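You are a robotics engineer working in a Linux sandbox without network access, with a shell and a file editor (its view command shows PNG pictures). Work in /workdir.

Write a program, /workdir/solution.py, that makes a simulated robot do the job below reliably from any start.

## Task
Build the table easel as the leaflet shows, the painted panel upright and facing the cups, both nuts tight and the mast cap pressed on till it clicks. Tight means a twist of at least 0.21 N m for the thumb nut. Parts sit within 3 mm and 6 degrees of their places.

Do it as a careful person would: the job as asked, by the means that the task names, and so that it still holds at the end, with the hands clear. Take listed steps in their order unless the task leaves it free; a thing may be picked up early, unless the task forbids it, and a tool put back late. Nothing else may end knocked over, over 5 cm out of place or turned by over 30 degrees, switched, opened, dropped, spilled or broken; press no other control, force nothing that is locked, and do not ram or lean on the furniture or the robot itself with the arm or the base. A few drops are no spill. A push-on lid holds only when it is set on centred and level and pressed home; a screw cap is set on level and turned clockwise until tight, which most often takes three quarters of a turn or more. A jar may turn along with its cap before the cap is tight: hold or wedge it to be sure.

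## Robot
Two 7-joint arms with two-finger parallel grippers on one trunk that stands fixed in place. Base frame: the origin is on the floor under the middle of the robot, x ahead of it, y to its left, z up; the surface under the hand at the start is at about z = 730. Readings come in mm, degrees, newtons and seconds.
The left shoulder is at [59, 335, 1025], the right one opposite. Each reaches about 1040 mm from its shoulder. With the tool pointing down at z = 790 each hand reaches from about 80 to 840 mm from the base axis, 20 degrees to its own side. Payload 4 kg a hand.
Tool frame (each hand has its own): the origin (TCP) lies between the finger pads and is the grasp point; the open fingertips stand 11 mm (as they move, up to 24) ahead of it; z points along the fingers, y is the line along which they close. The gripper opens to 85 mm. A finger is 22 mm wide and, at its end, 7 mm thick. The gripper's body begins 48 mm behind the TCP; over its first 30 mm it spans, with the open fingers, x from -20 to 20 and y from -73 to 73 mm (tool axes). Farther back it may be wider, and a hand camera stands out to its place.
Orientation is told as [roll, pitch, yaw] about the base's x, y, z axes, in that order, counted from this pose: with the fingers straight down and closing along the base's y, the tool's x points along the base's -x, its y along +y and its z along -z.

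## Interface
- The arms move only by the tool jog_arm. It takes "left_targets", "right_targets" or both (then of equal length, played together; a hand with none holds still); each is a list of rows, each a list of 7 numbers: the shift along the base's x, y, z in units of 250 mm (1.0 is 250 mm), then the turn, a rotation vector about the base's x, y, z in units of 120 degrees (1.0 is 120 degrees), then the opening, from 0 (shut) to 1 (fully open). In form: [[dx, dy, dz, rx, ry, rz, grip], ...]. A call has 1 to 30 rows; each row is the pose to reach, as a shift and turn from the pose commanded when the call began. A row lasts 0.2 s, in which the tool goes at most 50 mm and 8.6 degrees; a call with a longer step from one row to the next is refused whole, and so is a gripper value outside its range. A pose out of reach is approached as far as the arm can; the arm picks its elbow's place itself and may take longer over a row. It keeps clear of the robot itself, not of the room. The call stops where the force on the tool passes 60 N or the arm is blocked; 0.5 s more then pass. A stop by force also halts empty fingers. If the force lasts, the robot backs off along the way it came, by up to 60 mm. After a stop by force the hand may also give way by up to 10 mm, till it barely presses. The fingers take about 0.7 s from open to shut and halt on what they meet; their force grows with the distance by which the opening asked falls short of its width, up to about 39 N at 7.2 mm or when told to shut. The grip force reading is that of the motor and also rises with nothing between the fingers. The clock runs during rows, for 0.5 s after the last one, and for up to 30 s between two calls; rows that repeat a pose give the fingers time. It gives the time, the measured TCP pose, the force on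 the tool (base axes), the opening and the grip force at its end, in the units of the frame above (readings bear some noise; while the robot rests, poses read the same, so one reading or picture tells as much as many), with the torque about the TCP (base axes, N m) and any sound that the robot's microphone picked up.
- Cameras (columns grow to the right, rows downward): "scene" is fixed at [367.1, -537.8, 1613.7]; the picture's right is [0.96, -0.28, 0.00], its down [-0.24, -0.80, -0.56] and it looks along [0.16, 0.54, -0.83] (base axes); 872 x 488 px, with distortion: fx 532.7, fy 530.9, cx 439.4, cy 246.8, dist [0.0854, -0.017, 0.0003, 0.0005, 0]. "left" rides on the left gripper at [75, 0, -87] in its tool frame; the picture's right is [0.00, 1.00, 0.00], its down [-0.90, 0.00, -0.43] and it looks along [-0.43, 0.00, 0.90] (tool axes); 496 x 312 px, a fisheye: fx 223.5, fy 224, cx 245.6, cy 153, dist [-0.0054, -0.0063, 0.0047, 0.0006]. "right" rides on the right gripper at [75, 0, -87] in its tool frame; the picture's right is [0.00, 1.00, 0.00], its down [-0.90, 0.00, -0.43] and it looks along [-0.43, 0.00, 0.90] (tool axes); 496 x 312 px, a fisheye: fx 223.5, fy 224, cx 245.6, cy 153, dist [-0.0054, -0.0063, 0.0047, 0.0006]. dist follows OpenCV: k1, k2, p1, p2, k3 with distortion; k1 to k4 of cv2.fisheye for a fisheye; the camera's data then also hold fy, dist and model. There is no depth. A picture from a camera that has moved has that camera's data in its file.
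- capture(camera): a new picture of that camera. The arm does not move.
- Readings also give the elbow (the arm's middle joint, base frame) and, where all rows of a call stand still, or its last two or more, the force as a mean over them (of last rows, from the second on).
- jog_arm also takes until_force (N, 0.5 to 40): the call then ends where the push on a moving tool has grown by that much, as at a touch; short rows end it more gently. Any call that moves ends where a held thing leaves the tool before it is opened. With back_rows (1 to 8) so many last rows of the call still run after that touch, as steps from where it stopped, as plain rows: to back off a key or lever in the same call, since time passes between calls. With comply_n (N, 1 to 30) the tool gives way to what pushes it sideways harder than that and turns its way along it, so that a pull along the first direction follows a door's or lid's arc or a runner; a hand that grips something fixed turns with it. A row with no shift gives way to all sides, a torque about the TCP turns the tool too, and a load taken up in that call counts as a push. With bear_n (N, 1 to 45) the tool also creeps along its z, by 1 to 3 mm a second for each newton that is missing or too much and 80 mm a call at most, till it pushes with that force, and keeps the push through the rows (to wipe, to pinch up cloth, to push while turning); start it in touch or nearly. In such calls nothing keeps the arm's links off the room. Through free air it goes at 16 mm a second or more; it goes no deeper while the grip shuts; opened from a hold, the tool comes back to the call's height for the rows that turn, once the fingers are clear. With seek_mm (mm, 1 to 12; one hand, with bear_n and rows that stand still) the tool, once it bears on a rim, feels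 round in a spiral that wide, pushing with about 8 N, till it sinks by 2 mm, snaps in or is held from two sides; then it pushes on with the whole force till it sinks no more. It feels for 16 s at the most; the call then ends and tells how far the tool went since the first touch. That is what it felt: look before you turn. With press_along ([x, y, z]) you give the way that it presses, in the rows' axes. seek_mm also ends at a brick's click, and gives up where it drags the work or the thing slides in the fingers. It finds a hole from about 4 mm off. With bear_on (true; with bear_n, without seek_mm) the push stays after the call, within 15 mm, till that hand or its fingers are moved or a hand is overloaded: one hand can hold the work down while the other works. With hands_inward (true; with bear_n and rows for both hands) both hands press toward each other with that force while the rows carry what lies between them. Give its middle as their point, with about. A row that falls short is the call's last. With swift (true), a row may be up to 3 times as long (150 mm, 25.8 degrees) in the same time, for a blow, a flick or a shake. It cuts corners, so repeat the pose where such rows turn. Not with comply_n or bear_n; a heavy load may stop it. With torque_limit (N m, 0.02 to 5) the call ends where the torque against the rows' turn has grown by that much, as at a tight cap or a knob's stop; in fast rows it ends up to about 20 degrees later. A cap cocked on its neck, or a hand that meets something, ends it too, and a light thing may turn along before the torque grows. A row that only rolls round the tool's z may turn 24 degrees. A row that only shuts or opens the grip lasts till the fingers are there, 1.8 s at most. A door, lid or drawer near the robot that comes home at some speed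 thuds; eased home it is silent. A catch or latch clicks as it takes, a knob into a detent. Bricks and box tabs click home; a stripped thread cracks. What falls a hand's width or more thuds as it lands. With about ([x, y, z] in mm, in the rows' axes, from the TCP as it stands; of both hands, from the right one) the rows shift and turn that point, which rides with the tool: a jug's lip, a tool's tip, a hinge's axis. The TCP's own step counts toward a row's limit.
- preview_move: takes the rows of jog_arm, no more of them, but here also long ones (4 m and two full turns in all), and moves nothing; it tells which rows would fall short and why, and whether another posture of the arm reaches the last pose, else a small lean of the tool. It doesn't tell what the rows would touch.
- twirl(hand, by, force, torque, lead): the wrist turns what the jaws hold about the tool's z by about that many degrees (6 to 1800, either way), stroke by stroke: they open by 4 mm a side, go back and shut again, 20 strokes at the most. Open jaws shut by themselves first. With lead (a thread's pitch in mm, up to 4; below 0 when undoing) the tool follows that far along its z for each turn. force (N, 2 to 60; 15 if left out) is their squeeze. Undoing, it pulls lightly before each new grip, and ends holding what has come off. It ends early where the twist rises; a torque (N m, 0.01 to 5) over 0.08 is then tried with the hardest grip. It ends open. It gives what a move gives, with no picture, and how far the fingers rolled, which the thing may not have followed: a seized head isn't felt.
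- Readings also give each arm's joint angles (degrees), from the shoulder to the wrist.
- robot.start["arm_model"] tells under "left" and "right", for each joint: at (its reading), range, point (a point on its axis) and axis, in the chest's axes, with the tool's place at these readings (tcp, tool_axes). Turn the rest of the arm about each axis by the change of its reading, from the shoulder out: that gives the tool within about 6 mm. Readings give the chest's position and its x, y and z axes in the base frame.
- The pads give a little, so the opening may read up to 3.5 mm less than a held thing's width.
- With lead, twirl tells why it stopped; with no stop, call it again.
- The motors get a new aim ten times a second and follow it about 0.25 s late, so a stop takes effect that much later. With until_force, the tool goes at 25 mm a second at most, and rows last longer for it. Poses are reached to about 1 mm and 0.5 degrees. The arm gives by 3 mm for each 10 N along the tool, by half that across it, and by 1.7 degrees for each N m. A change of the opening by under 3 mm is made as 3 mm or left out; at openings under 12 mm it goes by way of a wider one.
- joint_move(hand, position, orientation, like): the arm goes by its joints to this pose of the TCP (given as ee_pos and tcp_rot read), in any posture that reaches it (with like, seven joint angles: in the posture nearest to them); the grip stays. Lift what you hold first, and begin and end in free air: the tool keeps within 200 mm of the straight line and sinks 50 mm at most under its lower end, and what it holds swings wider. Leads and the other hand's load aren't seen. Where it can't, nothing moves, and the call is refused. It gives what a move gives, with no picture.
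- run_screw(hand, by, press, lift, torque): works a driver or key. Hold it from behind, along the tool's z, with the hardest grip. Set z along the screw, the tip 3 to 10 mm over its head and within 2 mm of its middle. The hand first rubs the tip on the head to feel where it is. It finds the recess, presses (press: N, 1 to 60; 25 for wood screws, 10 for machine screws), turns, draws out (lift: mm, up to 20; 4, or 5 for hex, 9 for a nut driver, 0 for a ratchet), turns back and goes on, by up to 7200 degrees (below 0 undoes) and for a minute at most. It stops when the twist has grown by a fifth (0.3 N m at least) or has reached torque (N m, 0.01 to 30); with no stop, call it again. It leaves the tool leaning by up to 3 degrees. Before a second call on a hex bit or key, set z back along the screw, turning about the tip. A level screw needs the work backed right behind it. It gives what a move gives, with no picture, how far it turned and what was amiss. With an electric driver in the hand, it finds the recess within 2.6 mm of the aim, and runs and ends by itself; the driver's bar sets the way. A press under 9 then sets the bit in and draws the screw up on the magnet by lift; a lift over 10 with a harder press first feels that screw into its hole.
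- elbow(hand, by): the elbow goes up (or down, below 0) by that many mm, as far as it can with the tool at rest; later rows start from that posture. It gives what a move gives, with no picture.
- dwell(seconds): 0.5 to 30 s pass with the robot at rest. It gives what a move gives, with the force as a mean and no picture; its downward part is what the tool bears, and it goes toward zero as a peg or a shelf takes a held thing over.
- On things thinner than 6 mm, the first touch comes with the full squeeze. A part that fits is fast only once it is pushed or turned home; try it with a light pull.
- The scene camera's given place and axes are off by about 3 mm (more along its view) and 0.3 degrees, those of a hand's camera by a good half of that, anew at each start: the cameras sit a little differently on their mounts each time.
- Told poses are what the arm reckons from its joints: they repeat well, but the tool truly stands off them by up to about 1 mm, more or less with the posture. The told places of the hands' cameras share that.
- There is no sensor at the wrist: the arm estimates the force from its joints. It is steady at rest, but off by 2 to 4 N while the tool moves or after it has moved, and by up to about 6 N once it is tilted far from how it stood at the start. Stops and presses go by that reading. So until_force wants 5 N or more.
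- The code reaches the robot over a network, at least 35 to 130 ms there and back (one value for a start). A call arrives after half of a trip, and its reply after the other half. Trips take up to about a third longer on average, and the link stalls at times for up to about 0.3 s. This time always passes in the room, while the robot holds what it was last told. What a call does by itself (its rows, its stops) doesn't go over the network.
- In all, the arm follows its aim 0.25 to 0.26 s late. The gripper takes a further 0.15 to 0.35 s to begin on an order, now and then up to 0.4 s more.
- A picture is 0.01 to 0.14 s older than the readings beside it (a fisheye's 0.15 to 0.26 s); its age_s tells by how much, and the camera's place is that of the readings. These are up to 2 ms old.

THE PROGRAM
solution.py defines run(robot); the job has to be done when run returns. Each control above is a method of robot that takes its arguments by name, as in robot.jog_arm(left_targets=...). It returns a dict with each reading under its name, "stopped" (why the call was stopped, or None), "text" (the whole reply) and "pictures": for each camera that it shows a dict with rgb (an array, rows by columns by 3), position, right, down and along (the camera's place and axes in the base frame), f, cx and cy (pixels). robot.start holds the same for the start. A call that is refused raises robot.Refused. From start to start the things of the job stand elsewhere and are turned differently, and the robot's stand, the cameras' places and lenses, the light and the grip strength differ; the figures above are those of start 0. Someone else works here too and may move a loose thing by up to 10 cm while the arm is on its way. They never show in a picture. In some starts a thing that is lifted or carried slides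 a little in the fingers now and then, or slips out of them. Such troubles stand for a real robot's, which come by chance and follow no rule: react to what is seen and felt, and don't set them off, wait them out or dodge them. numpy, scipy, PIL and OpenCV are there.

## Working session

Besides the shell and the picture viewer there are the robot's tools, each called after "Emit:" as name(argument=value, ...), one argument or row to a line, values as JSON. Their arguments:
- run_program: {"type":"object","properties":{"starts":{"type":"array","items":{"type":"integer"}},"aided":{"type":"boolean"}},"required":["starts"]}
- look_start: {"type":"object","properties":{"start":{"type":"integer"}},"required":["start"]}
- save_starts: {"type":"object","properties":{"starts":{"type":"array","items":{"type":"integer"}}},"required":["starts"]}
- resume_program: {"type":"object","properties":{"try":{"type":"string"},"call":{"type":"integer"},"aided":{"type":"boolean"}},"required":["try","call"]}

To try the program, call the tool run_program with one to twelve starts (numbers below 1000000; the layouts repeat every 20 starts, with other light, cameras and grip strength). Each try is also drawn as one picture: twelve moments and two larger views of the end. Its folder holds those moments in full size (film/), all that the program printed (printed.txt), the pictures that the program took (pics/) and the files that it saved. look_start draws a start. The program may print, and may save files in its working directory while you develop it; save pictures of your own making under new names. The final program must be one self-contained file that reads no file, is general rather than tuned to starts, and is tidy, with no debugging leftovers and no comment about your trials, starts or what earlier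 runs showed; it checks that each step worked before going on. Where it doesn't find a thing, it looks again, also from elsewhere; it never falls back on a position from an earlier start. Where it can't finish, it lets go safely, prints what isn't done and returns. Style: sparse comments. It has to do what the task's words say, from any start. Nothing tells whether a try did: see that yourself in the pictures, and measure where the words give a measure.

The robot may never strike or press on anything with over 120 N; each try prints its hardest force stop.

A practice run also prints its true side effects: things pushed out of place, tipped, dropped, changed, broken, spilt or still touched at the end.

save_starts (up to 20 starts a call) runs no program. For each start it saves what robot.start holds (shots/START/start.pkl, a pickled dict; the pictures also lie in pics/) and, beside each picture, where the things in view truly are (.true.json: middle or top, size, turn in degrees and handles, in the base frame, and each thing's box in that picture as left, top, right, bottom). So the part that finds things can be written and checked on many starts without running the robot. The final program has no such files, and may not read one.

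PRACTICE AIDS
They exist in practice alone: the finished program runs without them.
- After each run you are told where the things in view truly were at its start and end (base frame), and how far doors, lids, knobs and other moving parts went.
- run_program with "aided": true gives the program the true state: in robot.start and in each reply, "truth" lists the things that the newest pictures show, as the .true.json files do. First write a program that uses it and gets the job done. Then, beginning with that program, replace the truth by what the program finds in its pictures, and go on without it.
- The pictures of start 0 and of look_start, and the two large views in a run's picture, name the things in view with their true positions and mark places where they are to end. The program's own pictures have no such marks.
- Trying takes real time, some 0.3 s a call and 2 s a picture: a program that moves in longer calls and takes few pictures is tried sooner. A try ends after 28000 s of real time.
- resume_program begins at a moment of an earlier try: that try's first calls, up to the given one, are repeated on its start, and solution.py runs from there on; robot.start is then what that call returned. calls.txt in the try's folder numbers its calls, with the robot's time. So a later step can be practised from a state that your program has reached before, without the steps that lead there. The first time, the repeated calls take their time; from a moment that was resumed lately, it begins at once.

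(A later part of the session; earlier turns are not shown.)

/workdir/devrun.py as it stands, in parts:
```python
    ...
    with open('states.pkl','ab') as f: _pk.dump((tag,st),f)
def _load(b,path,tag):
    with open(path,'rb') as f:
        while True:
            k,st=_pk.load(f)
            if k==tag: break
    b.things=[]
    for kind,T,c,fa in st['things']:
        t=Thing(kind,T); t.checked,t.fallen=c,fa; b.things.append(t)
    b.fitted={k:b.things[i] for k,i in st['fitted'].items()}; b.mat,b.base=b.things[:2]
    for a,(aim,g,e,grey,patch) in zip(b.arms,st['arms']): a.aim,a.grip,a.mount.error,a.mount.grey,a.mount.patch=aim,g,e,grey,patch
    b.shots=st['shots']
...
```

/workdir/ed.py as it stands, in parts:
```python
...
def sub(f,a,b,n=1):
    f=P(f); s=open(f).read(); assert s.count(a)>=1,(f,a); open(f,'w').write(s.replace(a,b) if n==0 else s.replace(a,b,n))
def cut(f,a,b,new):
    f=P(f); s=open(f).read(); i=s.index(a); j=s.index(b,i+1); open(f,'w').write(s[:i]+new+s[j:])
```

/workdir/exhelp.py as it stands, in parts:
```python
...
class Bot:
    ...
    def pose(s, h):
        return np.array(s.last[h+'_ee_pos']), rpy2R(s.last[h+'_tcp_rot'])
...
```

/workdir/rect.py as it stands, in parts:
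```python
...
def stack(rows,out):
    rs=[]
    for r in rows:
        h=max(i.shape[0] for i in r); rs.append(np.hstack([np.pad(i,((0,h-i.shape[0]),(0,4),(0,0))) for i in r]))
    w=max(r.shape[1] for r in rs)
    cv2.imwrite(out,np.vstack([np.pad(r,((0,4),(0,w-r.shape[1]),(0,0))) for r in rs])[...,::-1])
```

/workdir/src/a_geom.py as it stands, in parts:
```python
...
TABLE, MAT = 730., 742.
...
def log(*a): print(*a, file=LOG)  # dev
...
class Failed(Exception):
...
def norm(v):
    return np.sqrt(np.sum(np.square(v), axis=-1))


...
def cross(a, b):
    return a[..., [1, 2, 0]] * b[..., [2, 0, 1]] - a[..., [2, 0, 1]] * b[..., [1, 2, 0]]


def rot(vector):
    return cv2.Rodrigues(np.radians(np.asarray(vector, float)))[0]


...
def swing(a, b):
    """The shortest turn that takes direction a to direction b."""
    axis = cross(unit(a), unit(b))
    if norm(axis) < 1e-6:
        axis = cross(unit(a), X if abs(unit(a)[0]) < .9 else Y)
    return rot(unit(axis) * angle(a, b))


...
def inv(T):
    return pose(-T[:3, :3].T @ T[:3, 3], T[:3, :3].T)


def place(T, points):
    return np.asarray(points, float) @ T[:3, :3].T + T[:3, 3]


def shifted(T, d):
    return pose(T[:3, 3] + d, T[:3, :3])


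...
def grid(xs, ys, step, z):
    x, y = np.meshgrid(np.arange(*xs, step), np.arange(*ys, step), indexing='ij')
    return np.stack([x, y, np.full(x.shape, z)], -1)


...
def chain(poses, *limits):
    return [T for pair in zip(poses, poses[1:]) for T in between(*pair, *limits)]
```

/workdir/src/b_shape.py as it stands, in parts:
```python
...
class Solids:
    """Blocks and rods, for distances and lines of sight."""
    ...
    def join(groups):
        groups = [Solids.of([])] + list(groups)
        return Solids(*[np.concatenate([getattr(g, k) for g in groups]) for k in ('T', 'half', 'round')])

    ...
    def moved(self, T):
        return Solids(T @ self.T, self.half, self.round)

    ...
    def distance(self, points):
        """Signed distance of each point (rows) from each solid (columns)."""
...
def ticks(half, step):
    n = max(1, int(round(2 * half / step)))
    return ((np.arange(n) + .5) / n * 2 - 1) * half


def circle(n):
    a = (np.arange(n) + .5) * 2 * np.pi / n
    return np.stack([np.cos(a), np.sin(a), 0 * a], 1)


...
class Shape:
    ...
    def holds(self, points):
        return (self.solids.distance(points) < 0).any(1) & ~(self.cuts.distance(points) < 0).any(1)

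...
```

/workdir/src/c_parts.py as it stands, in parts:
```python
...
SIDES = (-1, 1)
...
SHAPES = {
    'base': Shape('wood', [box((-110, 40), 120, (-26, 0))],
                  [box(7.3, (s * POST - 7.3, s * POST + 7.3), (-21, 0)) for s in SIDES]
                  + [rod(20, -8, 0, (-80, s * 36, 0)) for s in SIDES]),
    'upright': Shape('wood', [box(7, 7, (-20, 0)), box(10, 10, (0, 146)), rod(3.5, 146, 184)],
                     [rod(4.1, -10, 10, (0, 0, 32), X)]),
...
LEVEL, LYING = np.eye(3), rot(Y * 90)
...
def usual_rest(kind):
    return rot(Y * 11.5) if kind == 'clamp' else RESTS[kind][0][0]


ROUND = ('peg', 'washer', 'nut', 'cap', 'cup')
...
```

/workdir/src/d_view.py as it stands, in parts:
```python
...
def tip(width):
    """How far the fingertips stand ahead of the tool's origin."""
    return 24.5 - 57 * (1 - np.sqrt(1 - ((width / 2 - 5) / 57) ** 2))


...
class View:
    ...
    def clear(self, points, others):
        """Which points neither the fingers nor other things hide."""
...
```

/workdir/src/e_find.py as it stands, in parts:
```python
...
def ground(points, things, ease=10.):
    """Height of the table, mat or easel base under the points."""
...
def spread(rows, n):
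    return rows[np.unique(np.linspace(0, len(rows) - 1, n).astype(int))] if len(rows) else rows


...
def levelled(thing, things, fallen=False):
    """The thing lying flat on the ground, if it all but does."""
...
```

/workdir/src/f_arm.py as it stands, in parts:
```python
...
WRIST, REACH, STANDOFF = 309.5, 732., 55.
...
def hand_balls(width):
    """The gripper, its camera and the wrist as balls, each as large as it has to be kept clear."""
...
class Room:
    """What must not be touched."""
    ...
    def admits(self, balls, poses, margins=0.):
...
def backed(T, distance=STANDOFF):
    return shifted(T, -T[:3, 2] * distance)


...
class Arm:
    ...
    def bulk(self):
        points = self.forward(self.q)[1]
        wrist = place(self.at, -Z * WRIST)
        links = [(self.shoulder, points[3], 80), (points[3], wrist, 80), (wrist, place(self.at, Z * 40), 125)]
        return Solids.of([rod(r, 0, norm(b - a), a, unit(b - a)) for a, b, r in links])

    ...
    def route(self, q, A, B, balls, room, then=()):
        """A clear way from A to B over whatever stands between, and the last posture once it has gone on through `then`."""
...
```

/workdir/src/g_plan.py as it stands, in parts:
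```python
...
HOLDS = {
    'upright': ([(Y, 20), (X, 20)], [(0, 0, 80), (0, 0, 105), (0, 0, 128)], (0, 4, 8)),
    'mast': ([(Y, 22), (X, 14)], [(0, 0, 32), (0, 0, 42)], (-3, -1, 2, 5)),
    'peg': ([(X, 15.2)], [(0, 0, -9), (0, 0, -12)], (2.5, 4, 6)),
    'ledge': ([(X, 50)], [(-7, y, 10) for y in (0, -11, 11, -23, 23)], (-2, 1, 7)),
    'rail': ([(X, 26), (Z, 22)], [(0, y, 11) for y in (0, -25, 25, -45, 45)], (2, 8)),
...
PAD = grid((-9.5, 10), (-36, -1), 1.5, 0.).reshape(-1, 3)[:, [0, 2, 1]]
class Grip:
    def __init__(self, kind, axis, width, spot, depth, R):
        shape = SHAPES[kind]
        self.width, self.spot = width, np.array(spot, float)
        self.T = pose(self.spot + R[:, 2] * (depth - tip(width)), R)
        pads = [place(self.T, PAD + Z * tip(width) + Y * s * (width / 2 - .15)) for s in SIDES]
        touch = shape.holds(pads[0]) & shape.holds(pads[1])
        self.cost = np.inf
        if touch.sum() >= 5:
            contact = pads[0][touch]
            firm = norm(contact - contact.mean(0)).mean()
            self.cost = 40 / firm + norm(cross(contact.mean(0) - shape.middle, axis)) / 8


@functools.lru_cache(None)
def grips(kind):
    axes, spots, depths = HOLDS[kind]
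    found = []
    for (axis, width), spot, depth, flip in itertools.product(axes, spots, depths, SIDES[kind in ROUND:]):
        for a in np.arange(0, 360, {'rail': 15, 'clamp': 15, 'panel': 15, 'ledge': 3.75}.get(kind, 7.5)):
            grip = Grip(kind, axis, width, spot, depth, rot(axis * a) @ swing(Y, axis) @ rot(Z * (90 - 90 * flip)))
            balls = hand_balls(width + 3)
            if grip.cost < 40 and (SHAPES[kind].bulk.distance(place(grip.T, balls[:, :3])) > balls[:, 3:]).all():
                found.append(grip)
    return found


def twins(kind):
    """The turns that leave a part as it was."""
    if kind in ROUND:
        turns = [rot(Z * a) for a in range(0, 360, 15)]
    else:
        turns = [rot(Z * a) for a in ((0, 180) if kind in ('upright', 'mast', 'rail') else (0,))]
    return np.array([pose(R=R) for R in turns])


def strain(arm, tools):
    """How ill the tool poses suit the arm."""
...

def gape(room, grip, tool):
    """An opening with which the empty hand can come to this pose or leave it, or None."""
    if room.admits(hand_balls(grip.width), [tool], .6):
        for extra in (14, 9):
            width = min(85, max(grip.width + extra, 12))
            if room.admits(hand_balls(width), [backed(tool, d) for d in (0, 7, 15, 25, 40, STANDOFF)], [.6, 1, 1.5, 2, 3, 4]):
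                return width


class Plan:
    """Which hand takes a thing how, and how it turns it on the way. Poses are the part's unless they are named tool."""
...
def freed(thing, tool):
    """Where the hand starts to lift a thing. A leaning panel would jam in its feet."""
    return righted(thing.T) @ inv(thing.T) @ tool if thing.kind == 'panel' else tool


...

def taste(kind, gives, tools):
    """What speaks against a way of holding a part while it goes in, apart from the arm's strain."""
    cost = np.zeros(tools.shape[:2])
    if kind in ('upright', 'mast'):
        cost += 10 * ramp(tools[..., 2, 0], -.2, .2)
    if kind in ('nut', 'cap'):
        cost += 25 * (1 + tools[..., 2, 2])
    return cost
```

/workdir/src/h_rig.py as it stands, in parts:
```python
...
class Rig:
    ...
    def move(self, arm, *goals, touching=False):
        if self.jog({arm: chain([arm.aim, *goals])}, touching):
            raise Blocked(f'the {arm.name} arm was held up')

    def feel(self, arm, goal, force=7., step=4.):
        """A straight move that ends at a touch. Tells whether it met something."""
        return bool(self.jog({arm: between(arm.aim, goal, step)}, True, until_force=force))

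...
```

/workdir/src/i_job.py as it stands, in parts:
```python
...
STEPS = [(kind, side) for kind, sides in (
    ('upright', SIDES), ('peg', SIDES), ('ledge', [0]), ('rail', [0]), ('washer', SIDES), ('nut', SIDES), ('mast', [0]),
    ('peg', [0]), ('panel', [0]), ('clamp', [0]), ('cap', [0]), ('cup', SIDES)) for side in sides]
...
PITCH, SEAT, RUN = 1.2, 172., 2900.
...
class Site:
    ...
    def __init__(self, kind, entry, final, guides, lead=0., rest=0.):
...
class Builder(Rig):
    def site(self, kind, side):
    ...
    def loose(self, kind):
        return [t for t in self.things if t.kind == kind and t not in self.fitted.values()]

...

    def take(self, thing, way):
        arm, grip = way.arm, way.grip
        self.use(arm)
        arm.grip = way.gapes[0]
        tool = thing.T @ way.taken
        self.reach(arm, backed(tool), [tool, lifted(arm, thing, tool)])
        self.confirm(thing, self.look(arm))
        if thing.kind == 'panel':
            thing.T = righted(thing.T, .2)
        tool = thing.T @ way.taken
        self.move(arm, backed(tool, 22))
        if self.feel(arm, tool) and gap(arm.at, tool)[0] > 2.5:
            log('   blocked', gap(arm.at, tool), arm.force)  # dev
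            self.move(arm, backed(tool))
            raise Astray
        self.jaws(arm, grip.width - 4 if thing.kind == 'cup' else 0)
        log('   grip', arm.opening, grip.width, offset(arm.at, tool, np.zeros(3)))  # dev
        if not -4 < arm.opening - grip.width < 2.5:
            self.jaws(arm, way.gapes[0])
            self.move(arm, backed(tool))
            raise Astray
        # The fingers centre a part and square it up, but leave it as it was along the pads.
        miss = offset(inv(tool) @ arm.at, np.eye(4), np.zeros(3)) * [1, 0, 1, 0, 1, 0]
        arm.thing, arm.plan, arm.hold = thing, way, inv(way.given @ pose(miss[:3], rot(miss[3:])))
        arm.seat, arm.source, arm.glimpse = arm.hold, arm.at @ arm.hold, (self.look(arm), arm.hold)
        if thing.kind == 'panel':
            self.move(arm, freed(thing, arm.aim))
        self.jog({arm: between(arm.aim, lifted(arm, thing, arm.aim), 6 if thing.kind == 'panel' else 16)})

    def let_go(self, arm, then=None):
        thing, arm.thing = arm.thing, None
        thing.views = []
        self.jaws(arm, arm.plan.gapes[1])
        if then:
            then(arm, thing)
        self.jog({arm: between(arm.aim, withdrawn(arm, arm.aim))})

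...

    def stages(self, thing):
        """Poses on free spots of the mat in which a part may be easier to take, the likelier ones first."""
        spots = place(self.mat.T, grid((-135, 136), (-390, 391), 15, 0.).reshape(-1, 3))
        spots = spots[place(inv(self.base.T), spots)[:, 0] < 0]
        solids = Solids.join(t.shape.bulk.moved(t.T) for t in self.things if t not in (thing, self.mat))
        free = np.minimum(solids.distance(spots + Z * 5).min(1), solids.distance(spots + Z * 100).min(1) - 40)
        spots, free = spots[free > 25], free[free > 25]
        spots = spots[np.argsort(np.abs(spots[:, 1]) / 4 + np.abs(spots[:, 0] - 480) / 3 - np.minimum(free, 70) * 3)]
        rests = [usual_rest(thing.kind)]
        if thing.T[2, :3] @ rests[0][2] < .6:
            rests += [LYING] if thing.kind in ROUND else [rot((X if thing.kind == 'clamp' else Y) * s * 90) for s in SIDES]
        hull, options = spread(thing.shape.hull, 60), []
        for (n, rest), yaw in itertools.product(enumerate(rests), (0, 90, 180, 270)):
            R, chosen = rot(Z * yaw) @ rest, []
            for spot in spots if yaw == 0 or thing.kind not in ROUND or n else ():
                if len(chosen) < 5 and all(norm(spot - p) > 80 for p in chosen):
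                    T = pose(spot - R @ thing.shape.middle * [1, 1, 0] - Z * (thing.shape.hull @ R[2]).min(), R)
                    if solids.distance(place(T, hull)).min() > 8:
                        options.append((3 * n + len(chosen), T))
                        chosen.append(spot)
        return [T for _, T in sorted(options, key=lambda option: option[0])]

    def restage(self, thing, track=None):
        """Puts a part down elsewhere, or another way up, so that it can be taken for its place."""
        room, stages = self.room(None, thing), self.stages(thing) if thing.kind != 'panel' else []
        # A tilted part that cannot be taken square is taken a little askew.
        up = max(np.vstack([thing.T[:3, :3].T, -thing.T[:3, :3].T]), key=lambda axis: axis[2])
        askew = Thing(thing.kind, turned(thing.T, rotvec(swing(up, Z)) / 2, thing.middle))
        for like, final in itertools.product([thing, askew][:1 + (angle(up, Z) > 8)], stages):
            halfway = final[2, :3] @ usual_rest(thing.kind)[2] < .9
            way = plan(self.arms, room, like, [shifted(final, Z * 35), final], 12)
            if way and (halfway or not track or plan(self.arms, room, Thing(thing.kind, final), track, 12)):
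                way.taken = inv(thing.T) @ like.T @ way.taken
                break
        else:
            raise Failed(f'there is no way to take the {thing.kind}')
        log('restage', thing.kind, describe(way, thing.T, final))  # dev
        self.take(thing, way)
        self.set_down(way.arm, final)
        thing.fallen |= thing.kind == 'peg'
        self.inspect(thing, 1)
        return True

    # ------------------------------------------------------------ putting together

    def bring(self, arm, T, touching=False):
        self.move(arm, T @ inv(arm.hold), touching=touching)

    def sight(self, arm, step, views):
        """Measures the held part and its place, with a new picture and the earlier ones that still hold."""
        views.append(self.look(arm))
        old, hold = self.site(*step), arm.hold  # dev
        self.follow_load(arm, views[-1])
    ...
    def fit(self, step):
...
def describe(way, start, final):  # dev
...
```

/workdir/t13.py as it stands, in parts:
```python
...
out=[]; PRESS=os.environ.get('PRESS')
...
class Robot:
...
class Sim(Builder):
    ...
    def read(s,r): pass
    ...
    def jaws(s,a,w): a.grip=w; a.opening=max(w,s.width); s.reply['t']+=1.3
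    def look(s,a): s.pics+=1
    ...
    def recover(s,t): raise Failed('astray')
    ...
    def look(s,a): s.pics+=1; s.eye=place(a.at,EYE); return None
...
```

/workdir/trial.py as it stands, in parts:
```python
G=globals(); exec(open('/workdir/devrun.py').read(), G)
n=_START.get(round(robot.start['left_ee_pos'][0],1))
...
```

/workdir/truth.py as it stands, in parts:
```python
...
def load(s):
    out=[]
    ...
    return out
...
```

```bash
cd /workdir && cat t13.py | head -70; cat src/b_shape.py | sed -n 1,125p
```

```text
# offline test of the whole motion logic with perfect knowledge: t13.py layouts (one = verbose)
import dev
from dev import *
VERB=len(sys.argv)<3
out=[]; PRESS=os.environ.get('PRESS')
def say(*a):
    s=' '.join(map(str,a))
    if VERB:
        if not s.startswith(('   try','   grip','   turn','   landed','   home','   drawn','   back','   p')): print(s)
    elif s.startswith('restage'): out.append('R:'+s.split()[1])
    elif s.startswith('   wrench') and ' 0 300' not in s: out.append('w%s/%s'%tuple(s.split()[2:4]))
dev.log=say
class Robot:
    class Refused(Exception): pass
    def preview_move(s,**k): return {'text':''}
    def joint_move(s,hand,position,orientation,like):
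        a=[a for a in s.b.arms if a.name==hand][0]; s.b.reply['t']+=np.degrees(np.abs(a.q-a.home).max())/20+1; a.q=a.home; a.at=a.rest; s.b.resets+=1
class Sim(Builder):
    resets=0; spun=0
    def read(s,r): pass
    def jog(s,paths,touching=False,**o):
        for a,p in paths.items():
            Q=a.follow(a.q,p); s.reply['t']+=.2*len(p)+.8
            if 'torque_limit' in o:
                s.spun+=len(p)*gap(a.aim,p[0])[1]
            if len(Q)<len(p): say('SHORT',len(Q),len(p),np.degrees(a.q).round(),p[-1][:3,3],a.stretch(p[-1])); out.append('SHORT'); return 'out of reach'
            if o.get("until_force")==5: pass
            elif a.thing or not touching:
                room=Room([t for t in s.things if t is not a.thing and t is not s.target])
                if not room.admits(hand_balls(round(a.opening if a.thing else a.grip)),p,-1): say('HIT',p[-1][:3,3],a.name,[(t.kind,t.middle,a.aim[:3,3],len(p)) for t in s.things if t is not a.thing and t is not s.target and not Room([t]).admits(hand_balls(round(a.opening if a.thing else a.grip)),p,-1)]); out.append('HIT:%s'%s.target.kind)
            a.q,a.aim,a.at=Q[-1],p[-1],p[-1]
            if a.thing: a.thing.T=a.at@a.hold
            if 'torque_limit' in o and s.spun>2100: return 'torque'
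        return ''
    def jaws(s,a,w): a.grip=w; a.opening=max(w,s.width); s.reply['t']+=1.3
    def look(s,a): s.pics+=1
    def note(s,*a): pass
    def follow_load(s,*a): pass
    def follow_easel(s,*a): return True
    def inspect(s,t,n):
        for _ in range(n): s.vantage(t.middle,130+t.shape.radius)
    def confirm(s,thing,view): pass
    def take(s,thing,way): s.width=way.grip.width; s.target=thing; s.spun=0; Builder.take(s,thing,way)
    def yielded(s,*a): return 0.
    def recover(s,t): raise Failed('astray')
    def shown(s,*a): return True
    def present(s,*a): return True
    def snug(s,*a): return True
    def review(s): return [None]
    def watch(s,arm):
        s.seen=None; s.face(arm.thing); s.park(s.other(arm))
    def look(s,a): s.pics+=1; s.eye=place(a.at,EYE); return None
    def face(s,p):
        n=s.pics; Builder.face(s,p); out.append('F%.2f'%(unit(s.eye-p.middle)@-p.T[:3,0]) if s.pics>n else 'NOFACE')
    def peck(s,arm,site,tilted): s.move(arm,tilted(5.4,site.aside)); return site.aside
    def finish(s,arm,step):
        s.heard='' if PRESS else 'snap'; Builder.finish(s,arm,step)
for n in map(int,sys.argv[1:]):
    V,T,O=world(n); r=Robot(); r.start=pickle.load(open('shots/%d/start.pkl'%n,'rb')); b=r.b=Sim(r); b.things=T; b.mat=T[0]; b.base=T[1]; b.pics=0; b.target=T[0]; out.clear(); t0=time.time()
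    for t in truths(V,'cup'):
        if sum(q.kind=='cup' for q in T)<2 and all(norm(q.middle-t['centre'])>15 for q in T): T.append(at('cup',t['centre']))
    for t in list(T): T+=fixtures(t,b.mat)
    if hasattr(b,'prepare'): b.prepare(); b.width=0; b.target=b.base; b.draw_near(); out.append('x%.0f'%b.base.T[0,3])
    for step in STEPS:
        try: b.fit(step)
        except Failed as e:
            say('FAIL',step,e); out.append('FAIL:%s%d(%s)'%(*step,str(e)[:24]))
            th=next((a.thing for a in b.arms if a.thing),None) or b.fitted.get(step) or b.loose(step[0])[0]; th.T=b.site(*step).final; b.fitted[step]=th
            for a in b.arms: a.thing=None; a.q,a.aim,a.at=a.home,a.rest,a.rest
    p=b.fitted['panel',0]; b.target=p; b.width=4; b.face(p); out.append('N%d'%b.nudge(p,2.))


# ---------------------------------------------------------------- solids and shapes

def box(x, y, z, T=np.eye(4)):
    """A block from three ranges; a single number stands for plus and minus it."""
    lo, hi = np.array([(-a, a) if np.isscalar(a) else a for a in (x, y, z)], float).T
    return T @ pose((lo + hi) / 2), (hi - lo) / 2, False


def rod(radius, start, end, at=(0, 0, 0), axis=Z):
    middle = np.array(at, float) + axis * (start + end) / 2
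    return pose(middle, swing(Z, axis)), np.array([radius, radius, (end - start) / 2]), True


class Solids:
    """Blocks and rods, for distances and lines of sight."""

    def __init__(self, T, half, is_round):
        self.T = np.reshape(T, (-1, 4, 4))
        self.half = np.reshape(half, (-1, 3))
        self.round = np.array(is_round, bool)

    @staticmethod
    def of(items):
        return Solids(*[[item[k] for item in items] for k in range(3)])

    @staticmethod
    def join(groups):
        groups = [Solids.of([])] + list(groups)
        return Solids(*[np.concatenate([getattr(g, k) for g in groups]) for k in ('T', 'half', 'round')])

    def __len__(self):
        return len(self.round)

    def __getitem__(self, chosen):
        return Solids(self.T[chosen], self.half[chosen], self.round[chosen])

    def moved(self, T):
        return Solids(T @ self.T, self.half, self.round)

    def local(self, points):
        R, t = self.T[:, :3, :3], self.T[:, :3, 3]
        flat = points @ R.transpose(1, 2, 0).reshape(3, -1) - np.einsum('mi,mij->jm', t, R).ravel()
        return flat.reshape(len(points), 3, len(self)).transpose(1, 0, 2)

    def distance(self, points):
        """Signed distance of each point (rows) from each solid (columns)."""
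        x, y, z = np.abs(self.local(points))
        a = np.where(self.round, np.sqrt(x * x + y * y), x) - self.half[:, 0]
        b = np.where(self.round, -1e3, y - self.half[:, 1])
        c = z - self.half[:, 2]
        outside = np.sqrt(np.maximum(a, 0) ** 2 + np.maximum(b, 0) ** 2 + np.maximum(c, 0) ** 2)
        return outside + np.minimum(np.maximum(np.maximum(a, b), c), 0)

    def spans(self, eye, points):
        """Where the lines from the eye (0) to the points (1) enter and leave each solid."""
        o = self.local(eye[None])
        d = self.local(points) - o + 1e-9
        h = self.half.T[:, None]
        a, b = (-h - o) / d, (h - o) / d
        enter, leave = np.minimum(a, b).max(0), np.maximum(a, b).min(0)
        k = self.round
        if k.any():
            (ox, oy), (dx, dy) = o[:2, :, k], d[:2, :, k]
            square = dx * dx + dy * dy
            middle = -(ox * dx + oy * dy) / square
            width = np.sqrt(np.maximum(middle ** 2 - (ox * ox + oy * oy - self.half[k, 0] ** 2) / square, 0))
            enter[:, k], leave[:, k] = np.maximum(enter[:, k], middle - width), np.minimum(leave[:, k], middle + width)
        return np.maximum(enter, 0), np.minimum(leave, 1)


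def ticks(half, step):
    n = max(1, int(round(2 * half / step)))
    return ((np.arange(n) + .5) / n * 2 - 1) * half


def circle(n):
    a = (np.arange(n) + .5) * 2 * np.pi / n
    return np.stack([np.cos(a), np.sin(a), 0 * a], 1)


def edges_of(item, step):
    """For each edge: rows of a point and the normals of the two faces that meet there."""
    T, h, is_round = item
    if is_round:
        edges = [[(r * h[0] + Z * side * h[2], r, Z * side) for r in circle(max(10, int(6.3 * h[0] / step)))] for side in (-1, 1)]
    else:
        edges = [[((a * i + b * j) * h + c * t, a * i, b * j) for t in ticks(h @ c, min(step * max(1, h @ c / 50), h @ c * .7))]
                 for (a, b, c), i, j in itertools.product(((X, Y, Z), (Y, Z, X), (Z, X, Y)), (-1, 1), (-1, 1))]
    return [np.array(rows) @ T[:3, :3].T + np.outer(X, T[:3, 3]) for rows in edges]


def faces_of(item, step):
    """Rows of a point on the surface and its normal."""
    T, h, is_round = item
    rows = []
    if is_round:
        rows += [(r * h[0] + Z * t, r) for r in circle(max(6, int(6.3 * h[0] / step))) for t in ticks(h[2], step)]
        for radius in ticks(h[0] / 2, step * .7) + h[0] / 2:
            rows += [(r * radius + Z * h[2] * s, Z * s) for r in circle(max(3, int(6.3 * radius / step))) for s in (-1, 1)]
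    else:
        for (a, b, c), s in itertools.product(((X, Y, Z), (Y, Z, X), (Z, X, Y)), (-1, 1)):
            rows += [(a * u + b * v + c * h * s, c * s) for u in ticks(h @ a, step) for v in ticks(h @ b, step)]
    rows = np.array(rows) @ T[:3, :3].T
    rows[:, 0] += T[:3, 3]
    return rows


class Shape:
    """A rigid part: solids less cuts, perhaps with a dome (height of its centre, radius) or printed edges.

    Its real edges are rounded off or lie off by about `rough` mm.
    """

    def __init__(self, colour, solids, cuts=(), dome=None, prints=(), step=3., rough=.15):
        self.colour, self.dome, self.step, self.rough = colour, dome, step, rough
        self.solids, self.cuts = Solids.of(solids), Solids.of(cuts)
        edges = [edge for item in [*solids, *cuts] for edge in edges_of(item, step)]
        numbers, edges = np.repeat(np.arange(len(edges)), [len(edge) for edge in edges]), np.concatenate(edges)
        p, a, b = edges.transpose(1, 0, 2)
        signs = np.array([(-1, -1), (-1, 1), (1, -1), (1, 1)])
        filled = np.stack([self.holds(p + .1 * (i * a + j * b)) for i, j in signs], 1)
        corner = signs[filled.argmax(1)]
        edges[:, 1:] *= -corner[..., None]
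```

```bash
cd /workdir && cat src/a_geom.py | sed -n 1,107p; sed -n 168,188p src/b_shape.py; nproc
```

```text
"""Builds the table easel with two arms and their hand cameras. Units: mm, degrees, newtons."""
import contextlib
import functools
import itertools

import cv2
import numpy as np
from scipy.spatial.transform import Rotation

cv2.setNumThreads(1)

X, Y, Z = np.eye(3)
DOWN = np.diag([-1., 1., -1.])
TABLE, MAT = 730., 742.


LOG = open('log.txt', 'w', buffering=1)  # dev
def log(*a): print(*a, file=LOG)  # dev
np.set_printoptions(precision=2, suppress=True, linewidth=250, legacy='1.25')  # dev
class Failed(Exception):
    pass


# ---------------------------------------------------------------- rigid motions

def norm(v):
    return np.sqrt(np.sum(np.square(v), axis=-1))


def unit(v):
    v = np.asarray(v, float)
    return v / (norm(v)[..., None] + 1e-12)


def cross(a, b):
    return a[..., [1, 2, 0]] * b[..., [2, 0, 1]] - a[..., [2, 0, 1]] * b[..., [1, 2, 0]]


def rot(vector):
    return cv2.Rodrigues(np.radians(np.asarray(vector, float)))[0]


def rotvec(R):
    return Rotation.from_matrix(R).as_rotvec(degrees=True)


def angle(a, b):
    return np.degrees(np.arccos(np.clip(unit(a) @ unit(b), -1, 1)))


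def swing(a, b):
    """The shortest turn that takes direction a to direction b."""
    axis = cross(unit(a), unit(b))
    if norm(axis) < 1e-6:
        axis = cross(unit(a), X if abs(unit(a)[0]) < .9 else Y)
    return rot(unit(axis) * angle(a, b))


def pose(p=(0, 0, 0), R=np.eye(3)):
    T = np.eye(4)
    T[:3, :3], T[:3, 3] = R, p
    return T


def squared(T):
    u, _, vt = np.linalg.svd(T[:3, :3])
    return pose(T[:3, 3], u @ vt)


def inv(T):
    return pose(-T[:3, :3].T @ T[:3, 3], T[:3, :3].T)


def place(T, points):
    return np.asarray(points, float) @ T[:3, :3].T + T[:3, 3]


def shifted(T, d):
    return pose(T[:3, 3] + d, T[:3, :3])


def turned(T, vector, about=None):
    R = rot(vector)
    about = T[:3, 3] if about is None else about
    return pose(about + R @ (T[:3, 3] - about), R @ T[:3, :3])


def gap(A, B):
    """Distance and angle between two poses."""
    cosine = (np.sum(A[:3, :3] * B[:3, :3]) - 1) / 2
    return norm(A[:3, 3] - B[:3, 3]), np.degrees(np.arccos(np.clip(cosine, -1, 1)))


def grid(xs, ys, step, z):
    x, y = np.meshgrid(np.arange(*xs, step), np.arange(*ys, step), indexing='ij')
    return np.stack([x, y, np.full(x.shape, z)], -1)


def between(A, B, mm=48., degrees=8.2):
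    """Evenly spaced poses after A up to B."""
    d, r = B[:3, 3] - A[:3, 3], rotvec(B[:3, :3] @ A[:3, :3].T)
    n = int(max(1, np.ceil(norm(d) / mm), np.ceil(norm(r) / degrees)))
    return [pose(A[:3, 3] + d * i / n, rot(r * i / n) @ A[:3, :3]) for i in range(1, n + 1)]


def chain(poses, *limits):
    return [T for pair in zip(poses, poses[1:]) for T in between(*pair, *limits)]
        points.append(p[keep])
        across.append(unit(cross(sight, cross(a, b)))[keep])
        rods = self.solids[self.solids.round]
        for T, h in zip(rods.T, rods.half):
            e = place(inv(T), eye)
            if np.hypot(*e[:2]) > max(1.5 * h[0], .3 * abs(e[2])):
                for s in (-1, 1):
                    phi = np.arctan2(e[1], e[0]) + s * np.arccos(h[0] / np.hypot(*e[:2]))
                    n, t = np.array([np.cos(phi), np.sin(phi), 0]), ticks(h[2], self.step)
                    points.append(place(T, n * h[0] + np.outer(t, Z)))
                    across.append(np.tile(T[:3, :3] @ n, (len(t), 1)))
        if self.dome:
            n = circle(max(14, int(2.3 * self.dome[1]))) @ swing(Z, eye - Z * self.dome[0]).T
            n = n[n[:, 2] > -.35]
            points.append(n * self.dome[1] + Z * self.dome[0])
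            across.append(n)
        numbers = np.concatenate([numbers] + [np.full(len(p), self.numbers.max() + k) for k, p in enumerate(points) if k])
        points, across = np.concatenate(points), np.concatenate(across)
        rims = np.r_[rims, np.ones(len(points) - len(rims), bool)]
        seen = ~self.hides(eye, points + across * .3 * rims[:, None])
        return points[seen], across[seen], rims[seen], numbers[seen]
2
```

```bash
cd /workdir && cat ed.py && sed -n 125,160p src/b_shape.py && sed -n 1,200p src/d_view.py | grep -n "^class Thing" -A22
```

```text
def P(f): return '/workdir/src/'+[n for n in __import__('os').listdir('/workdir/src') if n.startswith(f)][0]
def sub(f,a,b,n=1):
    f=P(f); s=open(f).read(); assert s.count(a)>=1,(f,a); open(f,'w').write(s.replace(a,b) if n==0 else s.replace(a,b,n))
def cut(f,a,b,new):
    f=P(f); s=open(f).read(); i=s.index(a); j=s.index(b,i+1); open(f,'w').write(s[:i]+new+s[j:])
        edges[:, 1:] *= -corner[..., None]
        keep = filled.sum(1) == 1
        if dome:
            keep &= p[:, 2] < dome[0] / 2
        self.edges, self.numbers, self.prints = edges[keep], numbers[keep], np.reshape(prints, (-1, 3, 3))
        area = np.sum(self.solids.half * np.roll(self.solids.half, 1, 1)) * 8
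        faces = np.concatenate([faces_of(item, max(3., np.sqrt(area / 250))) for item in solids])
        self.faces = faces[self.holds(faces[:, 0] - .1 * faces[:, 1]) & ~self.holds(faces[:, 0] + .1 * faces[:, 1])]
        self.hull = np.concatenate([edge[:, 0] for item in solids for edge in edges_of(item, 3.)])
        if dome:
            n = unit(np.vstack([circle(12) + Z * k for k in (0, .6, 2)]))
            self.faces = np.concatenate([self.faces, np.stack([n * dome[1] + Z * dome[0], n], 1)])
            self.hull = np.vstack([self.hull, n * dome[1] + Z * dome[0], Z * sum(dome)])
        self.bulk = Solids.of([*solids, rod(dome[1], dome[0], sum(dome) - 1)]) if dome else self.solids
        self.middle = (self.hull.min(0) + self.hull.max(0)) / 2
        self.radius = norm(self.hull - self.middle).max()

    def holds(self, points):
        return (self.solids.distance(points) < 0).any(1) & ~(self.cuts.distance(points) < 0).any(1)

    def hides(self, eye, points):
        enter, leave = self.solids.spans(eye, points)
        length = np.maximum(leave - enter, 0)
        if len(self.cuts):
            a, b = self.cuts.spans(eye, points)
            length -= np.maximum(np.minimum(leave[..., None], b[:, None]) - np.maximum(enter[..., None], a[:, None]), 0).sum(2)
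        hidden = length.max(1) * norm(points - eye) > .6
        if self.dome:
            to, sight = Z * self.dome[0] - eye, unit(points - eye)
            hidden |= (norm(cross(sight, to)) < self.dome[1] - .5) & (norm(points - eye) > sight @ to)
        return hidden

    def outline(self, eye):
        """Visible edge points, the directions across the edges as the eye sees them, which are rims, and the edges' numbers."""
        p, a, b = self.edges.transpose(1, 0, 2)
        sight = unit(eye - p)
159:class Thing:
160-    def __init__(self, kind, T):
161-        self.kind, self.shape, self.T = kind, SHAPES[kind], T
162-        self.views, self.checked, self.fallen = [], False, False
163-
164-    @property
165-    def middle(self):
166-        return place(self.T, self.shape.middle)
167-
168-    def outline(self, view, others=()):
169-        """The part of the shape's outline that the view should show, in the thing's axes."""
170-        outline = self.shape.outline(place(inv(self.T), view.T[:3, 3]))
171-        world = place(self.T, outline[0])
172-        keep = view.shows(view.project(world))
173-        keep[keep] = view.clear(world[keep], [t for t in others if t is not self])
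174-        return [column[keep] for column in outline]
175-
176-
177-def nudged(T, delta, about):
178-    return shifted(turned(T, delta[3:], about), delta[:3])
179-
180-
181-def offset(T, prior, about):
```

```bash
cd /workdir && python3 - <<'E'
from ed import *
# --- grips
sub('g','''    def __init__(self, kind, axis, width, spot, depth, R):
        shape = SHAPES[kind]
        self.width, self.spot = width, np.array(spot, float)
        self.T = pose(self.spot + R[:, 2] * (depth - tip(width)), R)
        pads = [place(self.T, PAD + Z * tip(width) + Y * s * (width / 2 - .15)) for s in SIDES]
        touch = shape.holds(pads[0]) & shape.holds(pads[1])
        self.cost = np.inf
        if touch.sum() >= 5:
            contact = pads[0][touch]
            firm = norm(contact - contact.mean(0)).mean()
            self.cost = 40 / firm + norm(cross(contact.mean(0) - shape.middle, axis)) / 8
''','''    def __init__(self, shape, width, spot, depth, R, inside):
        self.width, self.spot = width, np.array(spot, float)
        self.T = pose(self.spot + R[:, 2] * (depth - tip(width)), R)
        pads = [place(self.T, PAD + Z * tip(width) + Y * s * (width / 2 - .15)) for s in SIDES]
        contact, balls = pads[0][inside(pads[0]) & inside(pads[1])], hand_balls(width + 3)
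        self.cost = np.inf
        if len(contact) >= 5 and (shape.bulk.distance(place(self.T, balls[:, :3])) > balls[:, 3:]).all():
            firm = norm(contact - contact.mean(0)).mean()
            self.cost = 40 / firm + norm(cross(contact.mean(0) - shape.middle, R[:, 1])) / 8


def approaches(kind, axis, step):
    """The tool's axes all around a closing axis."""
    return [rot(axis * a) @ swing(Y, axis) @ rot(Z * flip) for flip in (180, 0)[kind in ROUND:] for a in np.arange(0, 360, step)]
''')
cut('g','''@functools.lru_cache(None)
def grips(kind):''','def twins','''@functools.lru_cache(None)
def grips(kind):
    shape, step = SHAPES[kind], {'rail': 15, 'clamp': 15, 'panel': 15, 'ledge': 3.75}.get(kind, 7.5)
    found = [Grip(shape, width, spot, depth, R, shape.holds)
             for (axis, width), spot, depth in itertools.product(*HOLDS[kind]) for R in approaches(kind, axis, step)]
    return [grip for grip in found if grip.cost < 40]


def pinches(kind):
    """Poorer grips, across a whole part or any block of it, which do for sliding it."""
    shape, found = SHAPES[kind], []
    blocks = np.r_[np.stack([shape.solids.T[:, :3, 3], shape.solids.half], 1), [[shape.middle, np.ptp(shape.hull, axis=0) / 2]]]
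    for (centre, half), axis in itertools.product(np.unique(blocks.round(2), axis=0), (X, Z) if kind in ROUND else (X, Y, Z)):
        along, width = np.eye(3)[np.argmax(half * (1 - axis))], 2 * half @ axis
        for t, depth, aside, R in itertools.product(ticks(half @ along, 30), (-3, 0, 3), (-7, 0, 7), approaches(kind, axis, 15)):
            if width < 70:
                found.append(Grip(shape, width, centre + along * t + R[:, 0] * aside, depth, R, lambda p: shape.bulk.distance(p).min(1) < 1))
    return [grip for grip in found if grip.cost < 40]


''')
sub('g','''def gape(room, grip, tool):''','''def gape(room, grip, tool, extras=(14, 9)):''')
sub('g','for extra in (14, 9):','for extra in extras:')
sub('g','''def taste(kind''','''def plan_slide(arms, room, thing, slides, tries=40):
    """A way to pinch a thing and the tool's poses along one of the slides, or None."""
    options, same, whole = pinches(thing.kind), twins(thing.kind), Room([thing], room.groups)
    tools = same[None] @ np.array([g.T for g in options])[:, None]
    costs = np.array([strain(arm, thing.T @ tools) for arm in arms]) + np.array([g.cost for g in options])[:, None]
    for n, k, i in np.argwhere(costs < np.inf)[np.argsort(costs[costs < np.inf])]:
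        arm, grip, tool = arms[n], options[k], thing.T @ tools[k, i]
        width = gape(room, grip, tool, (9, 6))
        if width and whole.admits(hand_balls(width), [backed(tool, d) for d in (10, 25, STANDOFF)]):
            for path in ([shifted(tool, shift) for shift in slide] for slide in slides):
                if room.admits(hand_balls(grip.width), chain(path, 10)) and gape(room, grip, path[-1], (9,)):
                    if arm.route(arm.q, arm.aim, backed(tool), hand_balls(width), whole, [tool, *path])[0]:
                        return Plan(arm, grip, tools[k, i], tools[k, i], (width, max(grip.width + 9, 12))), path
                    tries -= 1
                    break
        if not tries:
            break


def taste(kind''')
# --- job
cut('i','    def take(self, thing, way):','        self.use(arm)','''    def seize(self, thing, way):
        arm, grip = way.arm, way.grip
''')
sub('i','''        self.jaws(arm, grip.width - 4 if thing.kind == 'cup' else 0)
''','''        self.jaws(arm, max(grip.width - 4, 0) if thing.kind == 'cup' else 0)
''')
sub('i','if not -4 < arm.opening - grip.width < 2.5:','if not max(grip.width - 4, arm.grip + 1.5) < arm.opening < grip.width + 2.5:')
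sub('i','''(self.look(arm), arm.hold)
        if thing.kind == 'panel':
            self.move(arm, freed(thing, arm.aim))
''','''(self.look(arm), arm.hold)

    def take(self, thing, way):
        arm = way.arm
        self.seize(thing, way)
        if thing.kind == 'panel':
            self.move(arm, freed(thing, arm.aim))
''')
sub('i','''    def stages(self, thing):
        """Poses on free spots of the mat in which a part may be easier to take, the likelier ones first."""
        spots = place(self.mat.T, grid((-135, 136), (-390, 391), 15, 0.).reshape(-1, 3))
        spots = spots[place(inv(self.base.T), spots)[:, 0] < 0]
        solids = Solids.join(t.shape.bulk.moved(t.T) for t in self.things if t not in (thing, self.mat))
''','''    def clutter(self, thing):
        return Solids.join(t.shape.bulk.moved(t.T) for t in self.things if t not in (thing, self.mat))

    def stages(self, thing):
        """Poses on free spots of the mat in which a part may be easier to take, the likelier ones first."""
        spots = place(self.mat.T, grid((-135, 136), (-390, 391), 15, 0.).reshape(-1, 3))
        spots, solids = spots[place(inv(self.base.T), spots)[:, 0] < 0], self.clutter(thing)
''')
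sub('i','''        else:
            raise Failed(f'there is no way to take the {thing.kind}')
        log('restage\'''','''        else:
            return self.budge(thing)
        log('restage\'''')
sub('i','''    # ------------------------------------------------------------ putting together
''','''    def slides(self, thing):
        """Low, straight ways on which a part gets out onto the open mat, as three shifts each, the best first."""
        room, solids, hull, options = self.room(None, thing), self.clutter(thing), place(thing.T, spread(thing.shape.hull, 90)), []
        for length, way in itertools.product((30, 60, 100, 150, 210), [*circle(16), *(self.base.T[:3, :2].T * np.c_[SIDES][:, None]).reshape(4, 3)]):
            shift = way * length + Z * (MAT - hull[:, 2].min())
            free = min(solids.distance(hull + shift).min(), solids.distance(hull + shift + Z * 100).min() - 35, 40)
            steps = np.arange(0, length + 1, 5)
            for rise in (3, 14, 30) if free > 15 and ground(hull + shift, [self.mat], .1).min() > MAT - 1 else ():
                if room.admits(np.c_[hull, np.zeros(len(hull))], [pose(Z * rise + way * d) for d in steps], np.minimum(steps / 15 - 2, 1.5)):
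                    options.append((length / 10 + rise / 3 - free, [Z * rise, Z * rise + way * length, shift]))
                    break
        return [slide for _, slide in sorted(options, key=lambda option: option[0])]

    def budge(self, thing):
        """Slides a part out of a tight spot, held wherever the fingers fit."""
        slides = self.slides(thing) if thing.kind != 'panel' else []
        found = slides and plan_slide(self.arms, self.room(None, thing), thing, slides)
        if not found:
            raise Failed(f'there is no way to take the {thing.kind}')
        (way, path), first = found, thing.T @ found[0].taken
        log('budge', thing.kind, describe(way, thing.T, thing.T), [T[:3, 3] - first[:3, 3] for T in path])  # dev
        self.seize(thing, way)
        for T in [way.arm.aim @ inv(first) @ T for T in path]:
            self.feel(way.arm, T, 9)
        self.let_go(way.arm)
        thing.fallen = True
        self.recover(thing)
        return True

    # ------------------------------------------------------------ putting together
''')
E
cat > t40.py <<'E'
# Monte Carlo: a part is moved or dropped somewhere; can the program still fit it?  t40.py RUN N seed [kinds]
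import dev
from dev import *
src=open('t13.py').read(); exec(src[src.index('VERB='):src.index('for n in map(int')].replace("VERB=len(sys.argv)<3","VERB=os.environ.get('V')").replace("elif s.startswith('restage')","elif s.startswith('budge'): out.append('B')\n    elif s.startswith('restage')"))
s2=open('devrun.py').read(); import pickle as _pk; exec(s2[s2.index('def _load'):s2.index('_fit0=')])
run,N,seed=sys.argv[1],int(sys.argv[2]),int(sys.argv[3]); kinds=sys.argv[4:]
def flatten(s,t):
    f=levelled(t,s.things,True)
    if f: t.T=f.T
Sim.recover=flatten
Sim.seize=lambda s,thing,way:(setattr(s,'width',way.grip.width),setattr(s,'target',thing),setattr(s,'spun',0),Builder.seize(s,thing,way))
class Done(Exception): pass
def ins(s,arm,step): raise Done
Sim.insert=ins
def scatter(b,t,rng,step):
    others=[o for o in b.things if o is not t]; solids=Solids.join(o.shape.bulk.moved(o.T) for o in others if o.kind not in('mat',))
    mode=rng.choice(['moved','transit','site'])
    for _ in range(3000):
        if mode=='moved':
            R=t.T[:3,:3]; a=rng.uniform(0,6.28); p=t.middle+rng.uniform(30,100)*np.array([np.cos(a),np.sin(a),0])
            if abs(R[2]).max()<.995: R=usual_rest(t.kind)
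        else:
            if t.kind=='clamp': rests=[usual_rest('clamp'),rot(X*180),rot(X*90),rot(X*-90),rot(Y*-90),rot(Y*90)]
            elif t.kind in ROUND: rests={'peg':[rot(Y*98)]*4+[LEVEL],'washer':[LEVEL],'nut':[LEVEL,rot(Y*180),LYING],'cap':[LEVEL,LYING,LYING],'cup':[LEVEL,LYING,rot(Y*180)]}[t.kind]
            elif t.kind in('upright','mast'): rests=[LYING,rot(X*90)@LYING]
            else: rests=[rot(Y*a) for a in ((0,0,90,180,270) if t.kind=='rail' else (0,0,0,-90,90))]
            R=rot(Z*rng.uniform(0,360))@rests[rng.integers(len(rests))]
            goal=b.site(*step).final[:3,3]; k=rng.uniform(0,1) if mode=='transit' else 1
            p=t.middle*(1-k)+goal*k+rng.normal(0,25 if mode=='transit' else 45,3)
        T=pose((p-R@t.shape.middle)*[1,1,0],R); hull=place(T,t.shape.hull); g=ground(hull,others,.1); gm=ground(place(T,t.shape.middle)[None],others,.1)[0]
        if g.max()>gm+1: continue
        if mode=='moved' and gm>MAT+5: continue
        if place(inv(b.mat.T),hull)[:,0].min()<-190: continue
        T=shifted(T,Z*(gm-hull[:,2].min())); pts=place(T,np.vstack([t.shape.hull,t.shape.faces[:,0]]))
        use=[o for o in others if o.kind!='mat' and not(o.kind=='base' and gm>MAT+5)]
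        d=Solids.join(o.shape.bulk.moved(o.T) for o in use).distance(pts).min()
        if d>(8 if mode=='moved' else 0): t.T=T; t.fallen=mode!='moved'; return mode,d
    return None,0
n=int(run.split('start')[1]); res={}
for i in range(N):
    if os.environ.get('I') and i!=int(os.environ['I']): continue
    rng=np.random.default_rng(seed*1000+i)
    steps=[s for s in STEPS if s[0]!='panel' and (not kinds or s[0] in kinds)]; step=steps[rng.integers(len(steps))]
    r=Robot(); r.start=pickle.load(open('shots/%d/start.pkl'%n,'rb')); b=r.b=Sim(r); _load(b,'runs/%s/states.pkl'%run,step); b.pics=0; b.target=b.mat; b.width=0; out.clear()
    for a in b.arms: a.q,a.aim,a.at=a.home,a.rest,a.rest
    fin=b.site(*step).final; t=min(b.loose(step[0]),key=lambda t:norm(t.middle-fin[:3,3]))
    for o in b.loose(step[0]):
        if o is not t: o.kind='x'+o.kind
    mode,d=scatter(b,t,rng,step); t0=time.time(); where='%s d%.0f at %s z%s'%(mode,d,place(inv(b.base.T),t.middle).round(),t.T[:3,2].round(1))
    if not mode: continue
    try: b.fit(step)
    except Done: k='ok'
    except Failed as e: k='FAIL '+str(e)[:26]
    o=[x for x in out if x!='SHORT']; res.setdefault(k[:4]+('B' if 'B' in o else ''),[]).append(step[0])
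    if k!='ok' or 'B' in o or any('HIT' in x for x in o): print(run[4:],i,step,where,o,k,'%.0fs'%(time.time()-t0),flush=True)
print(run,{k:len(v) for k,v in res.items()})
E
(timeout 560 python3 t40.py 021_start5 40 1 > tmp/m1.txt 2>&1 &  timeout 560 python3 t40.py 020_start14 40 2 > tmp/m2.txt 2>&1; wait); cat tmp/m1.txt tmp/m2.txt | cut -c1-200
```

```text
Traceback (most recent call last):
  File "/workdir/t40.py", line 51, in <module>
    try: b.fit(step)
         ~~~~~^^^^^^
  File "<string>", line 2216, in fit
  File "<string>", line 2171, in persist
  File "<string>", line 2199, in attempt
  File "<string>", line 1955, in restage
  File "<string>", line 1978, in budge
  File "<string>", line 1966, in slides
ValueError: operands could not be broadcast together with shapes (2,3) (1,1,2) 
Traceback (most recent call last):
  File "/workdir/t40.py", line 51, in <module>
    try: b.fit(step)
         ~~~~~^^^^^^
  File "<string>", line 2216, in fit
  File "<string>", line 2171, in persist
  File "<string>", line 2199, in attempt
  File "<string>", line 1955, in restage
  File "<string>", line 1978, in budge
  File "<string>", line 1966, in slides
ValueError: operands could not be broadcast together with shapes (2,3) (1,1,2) 
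```

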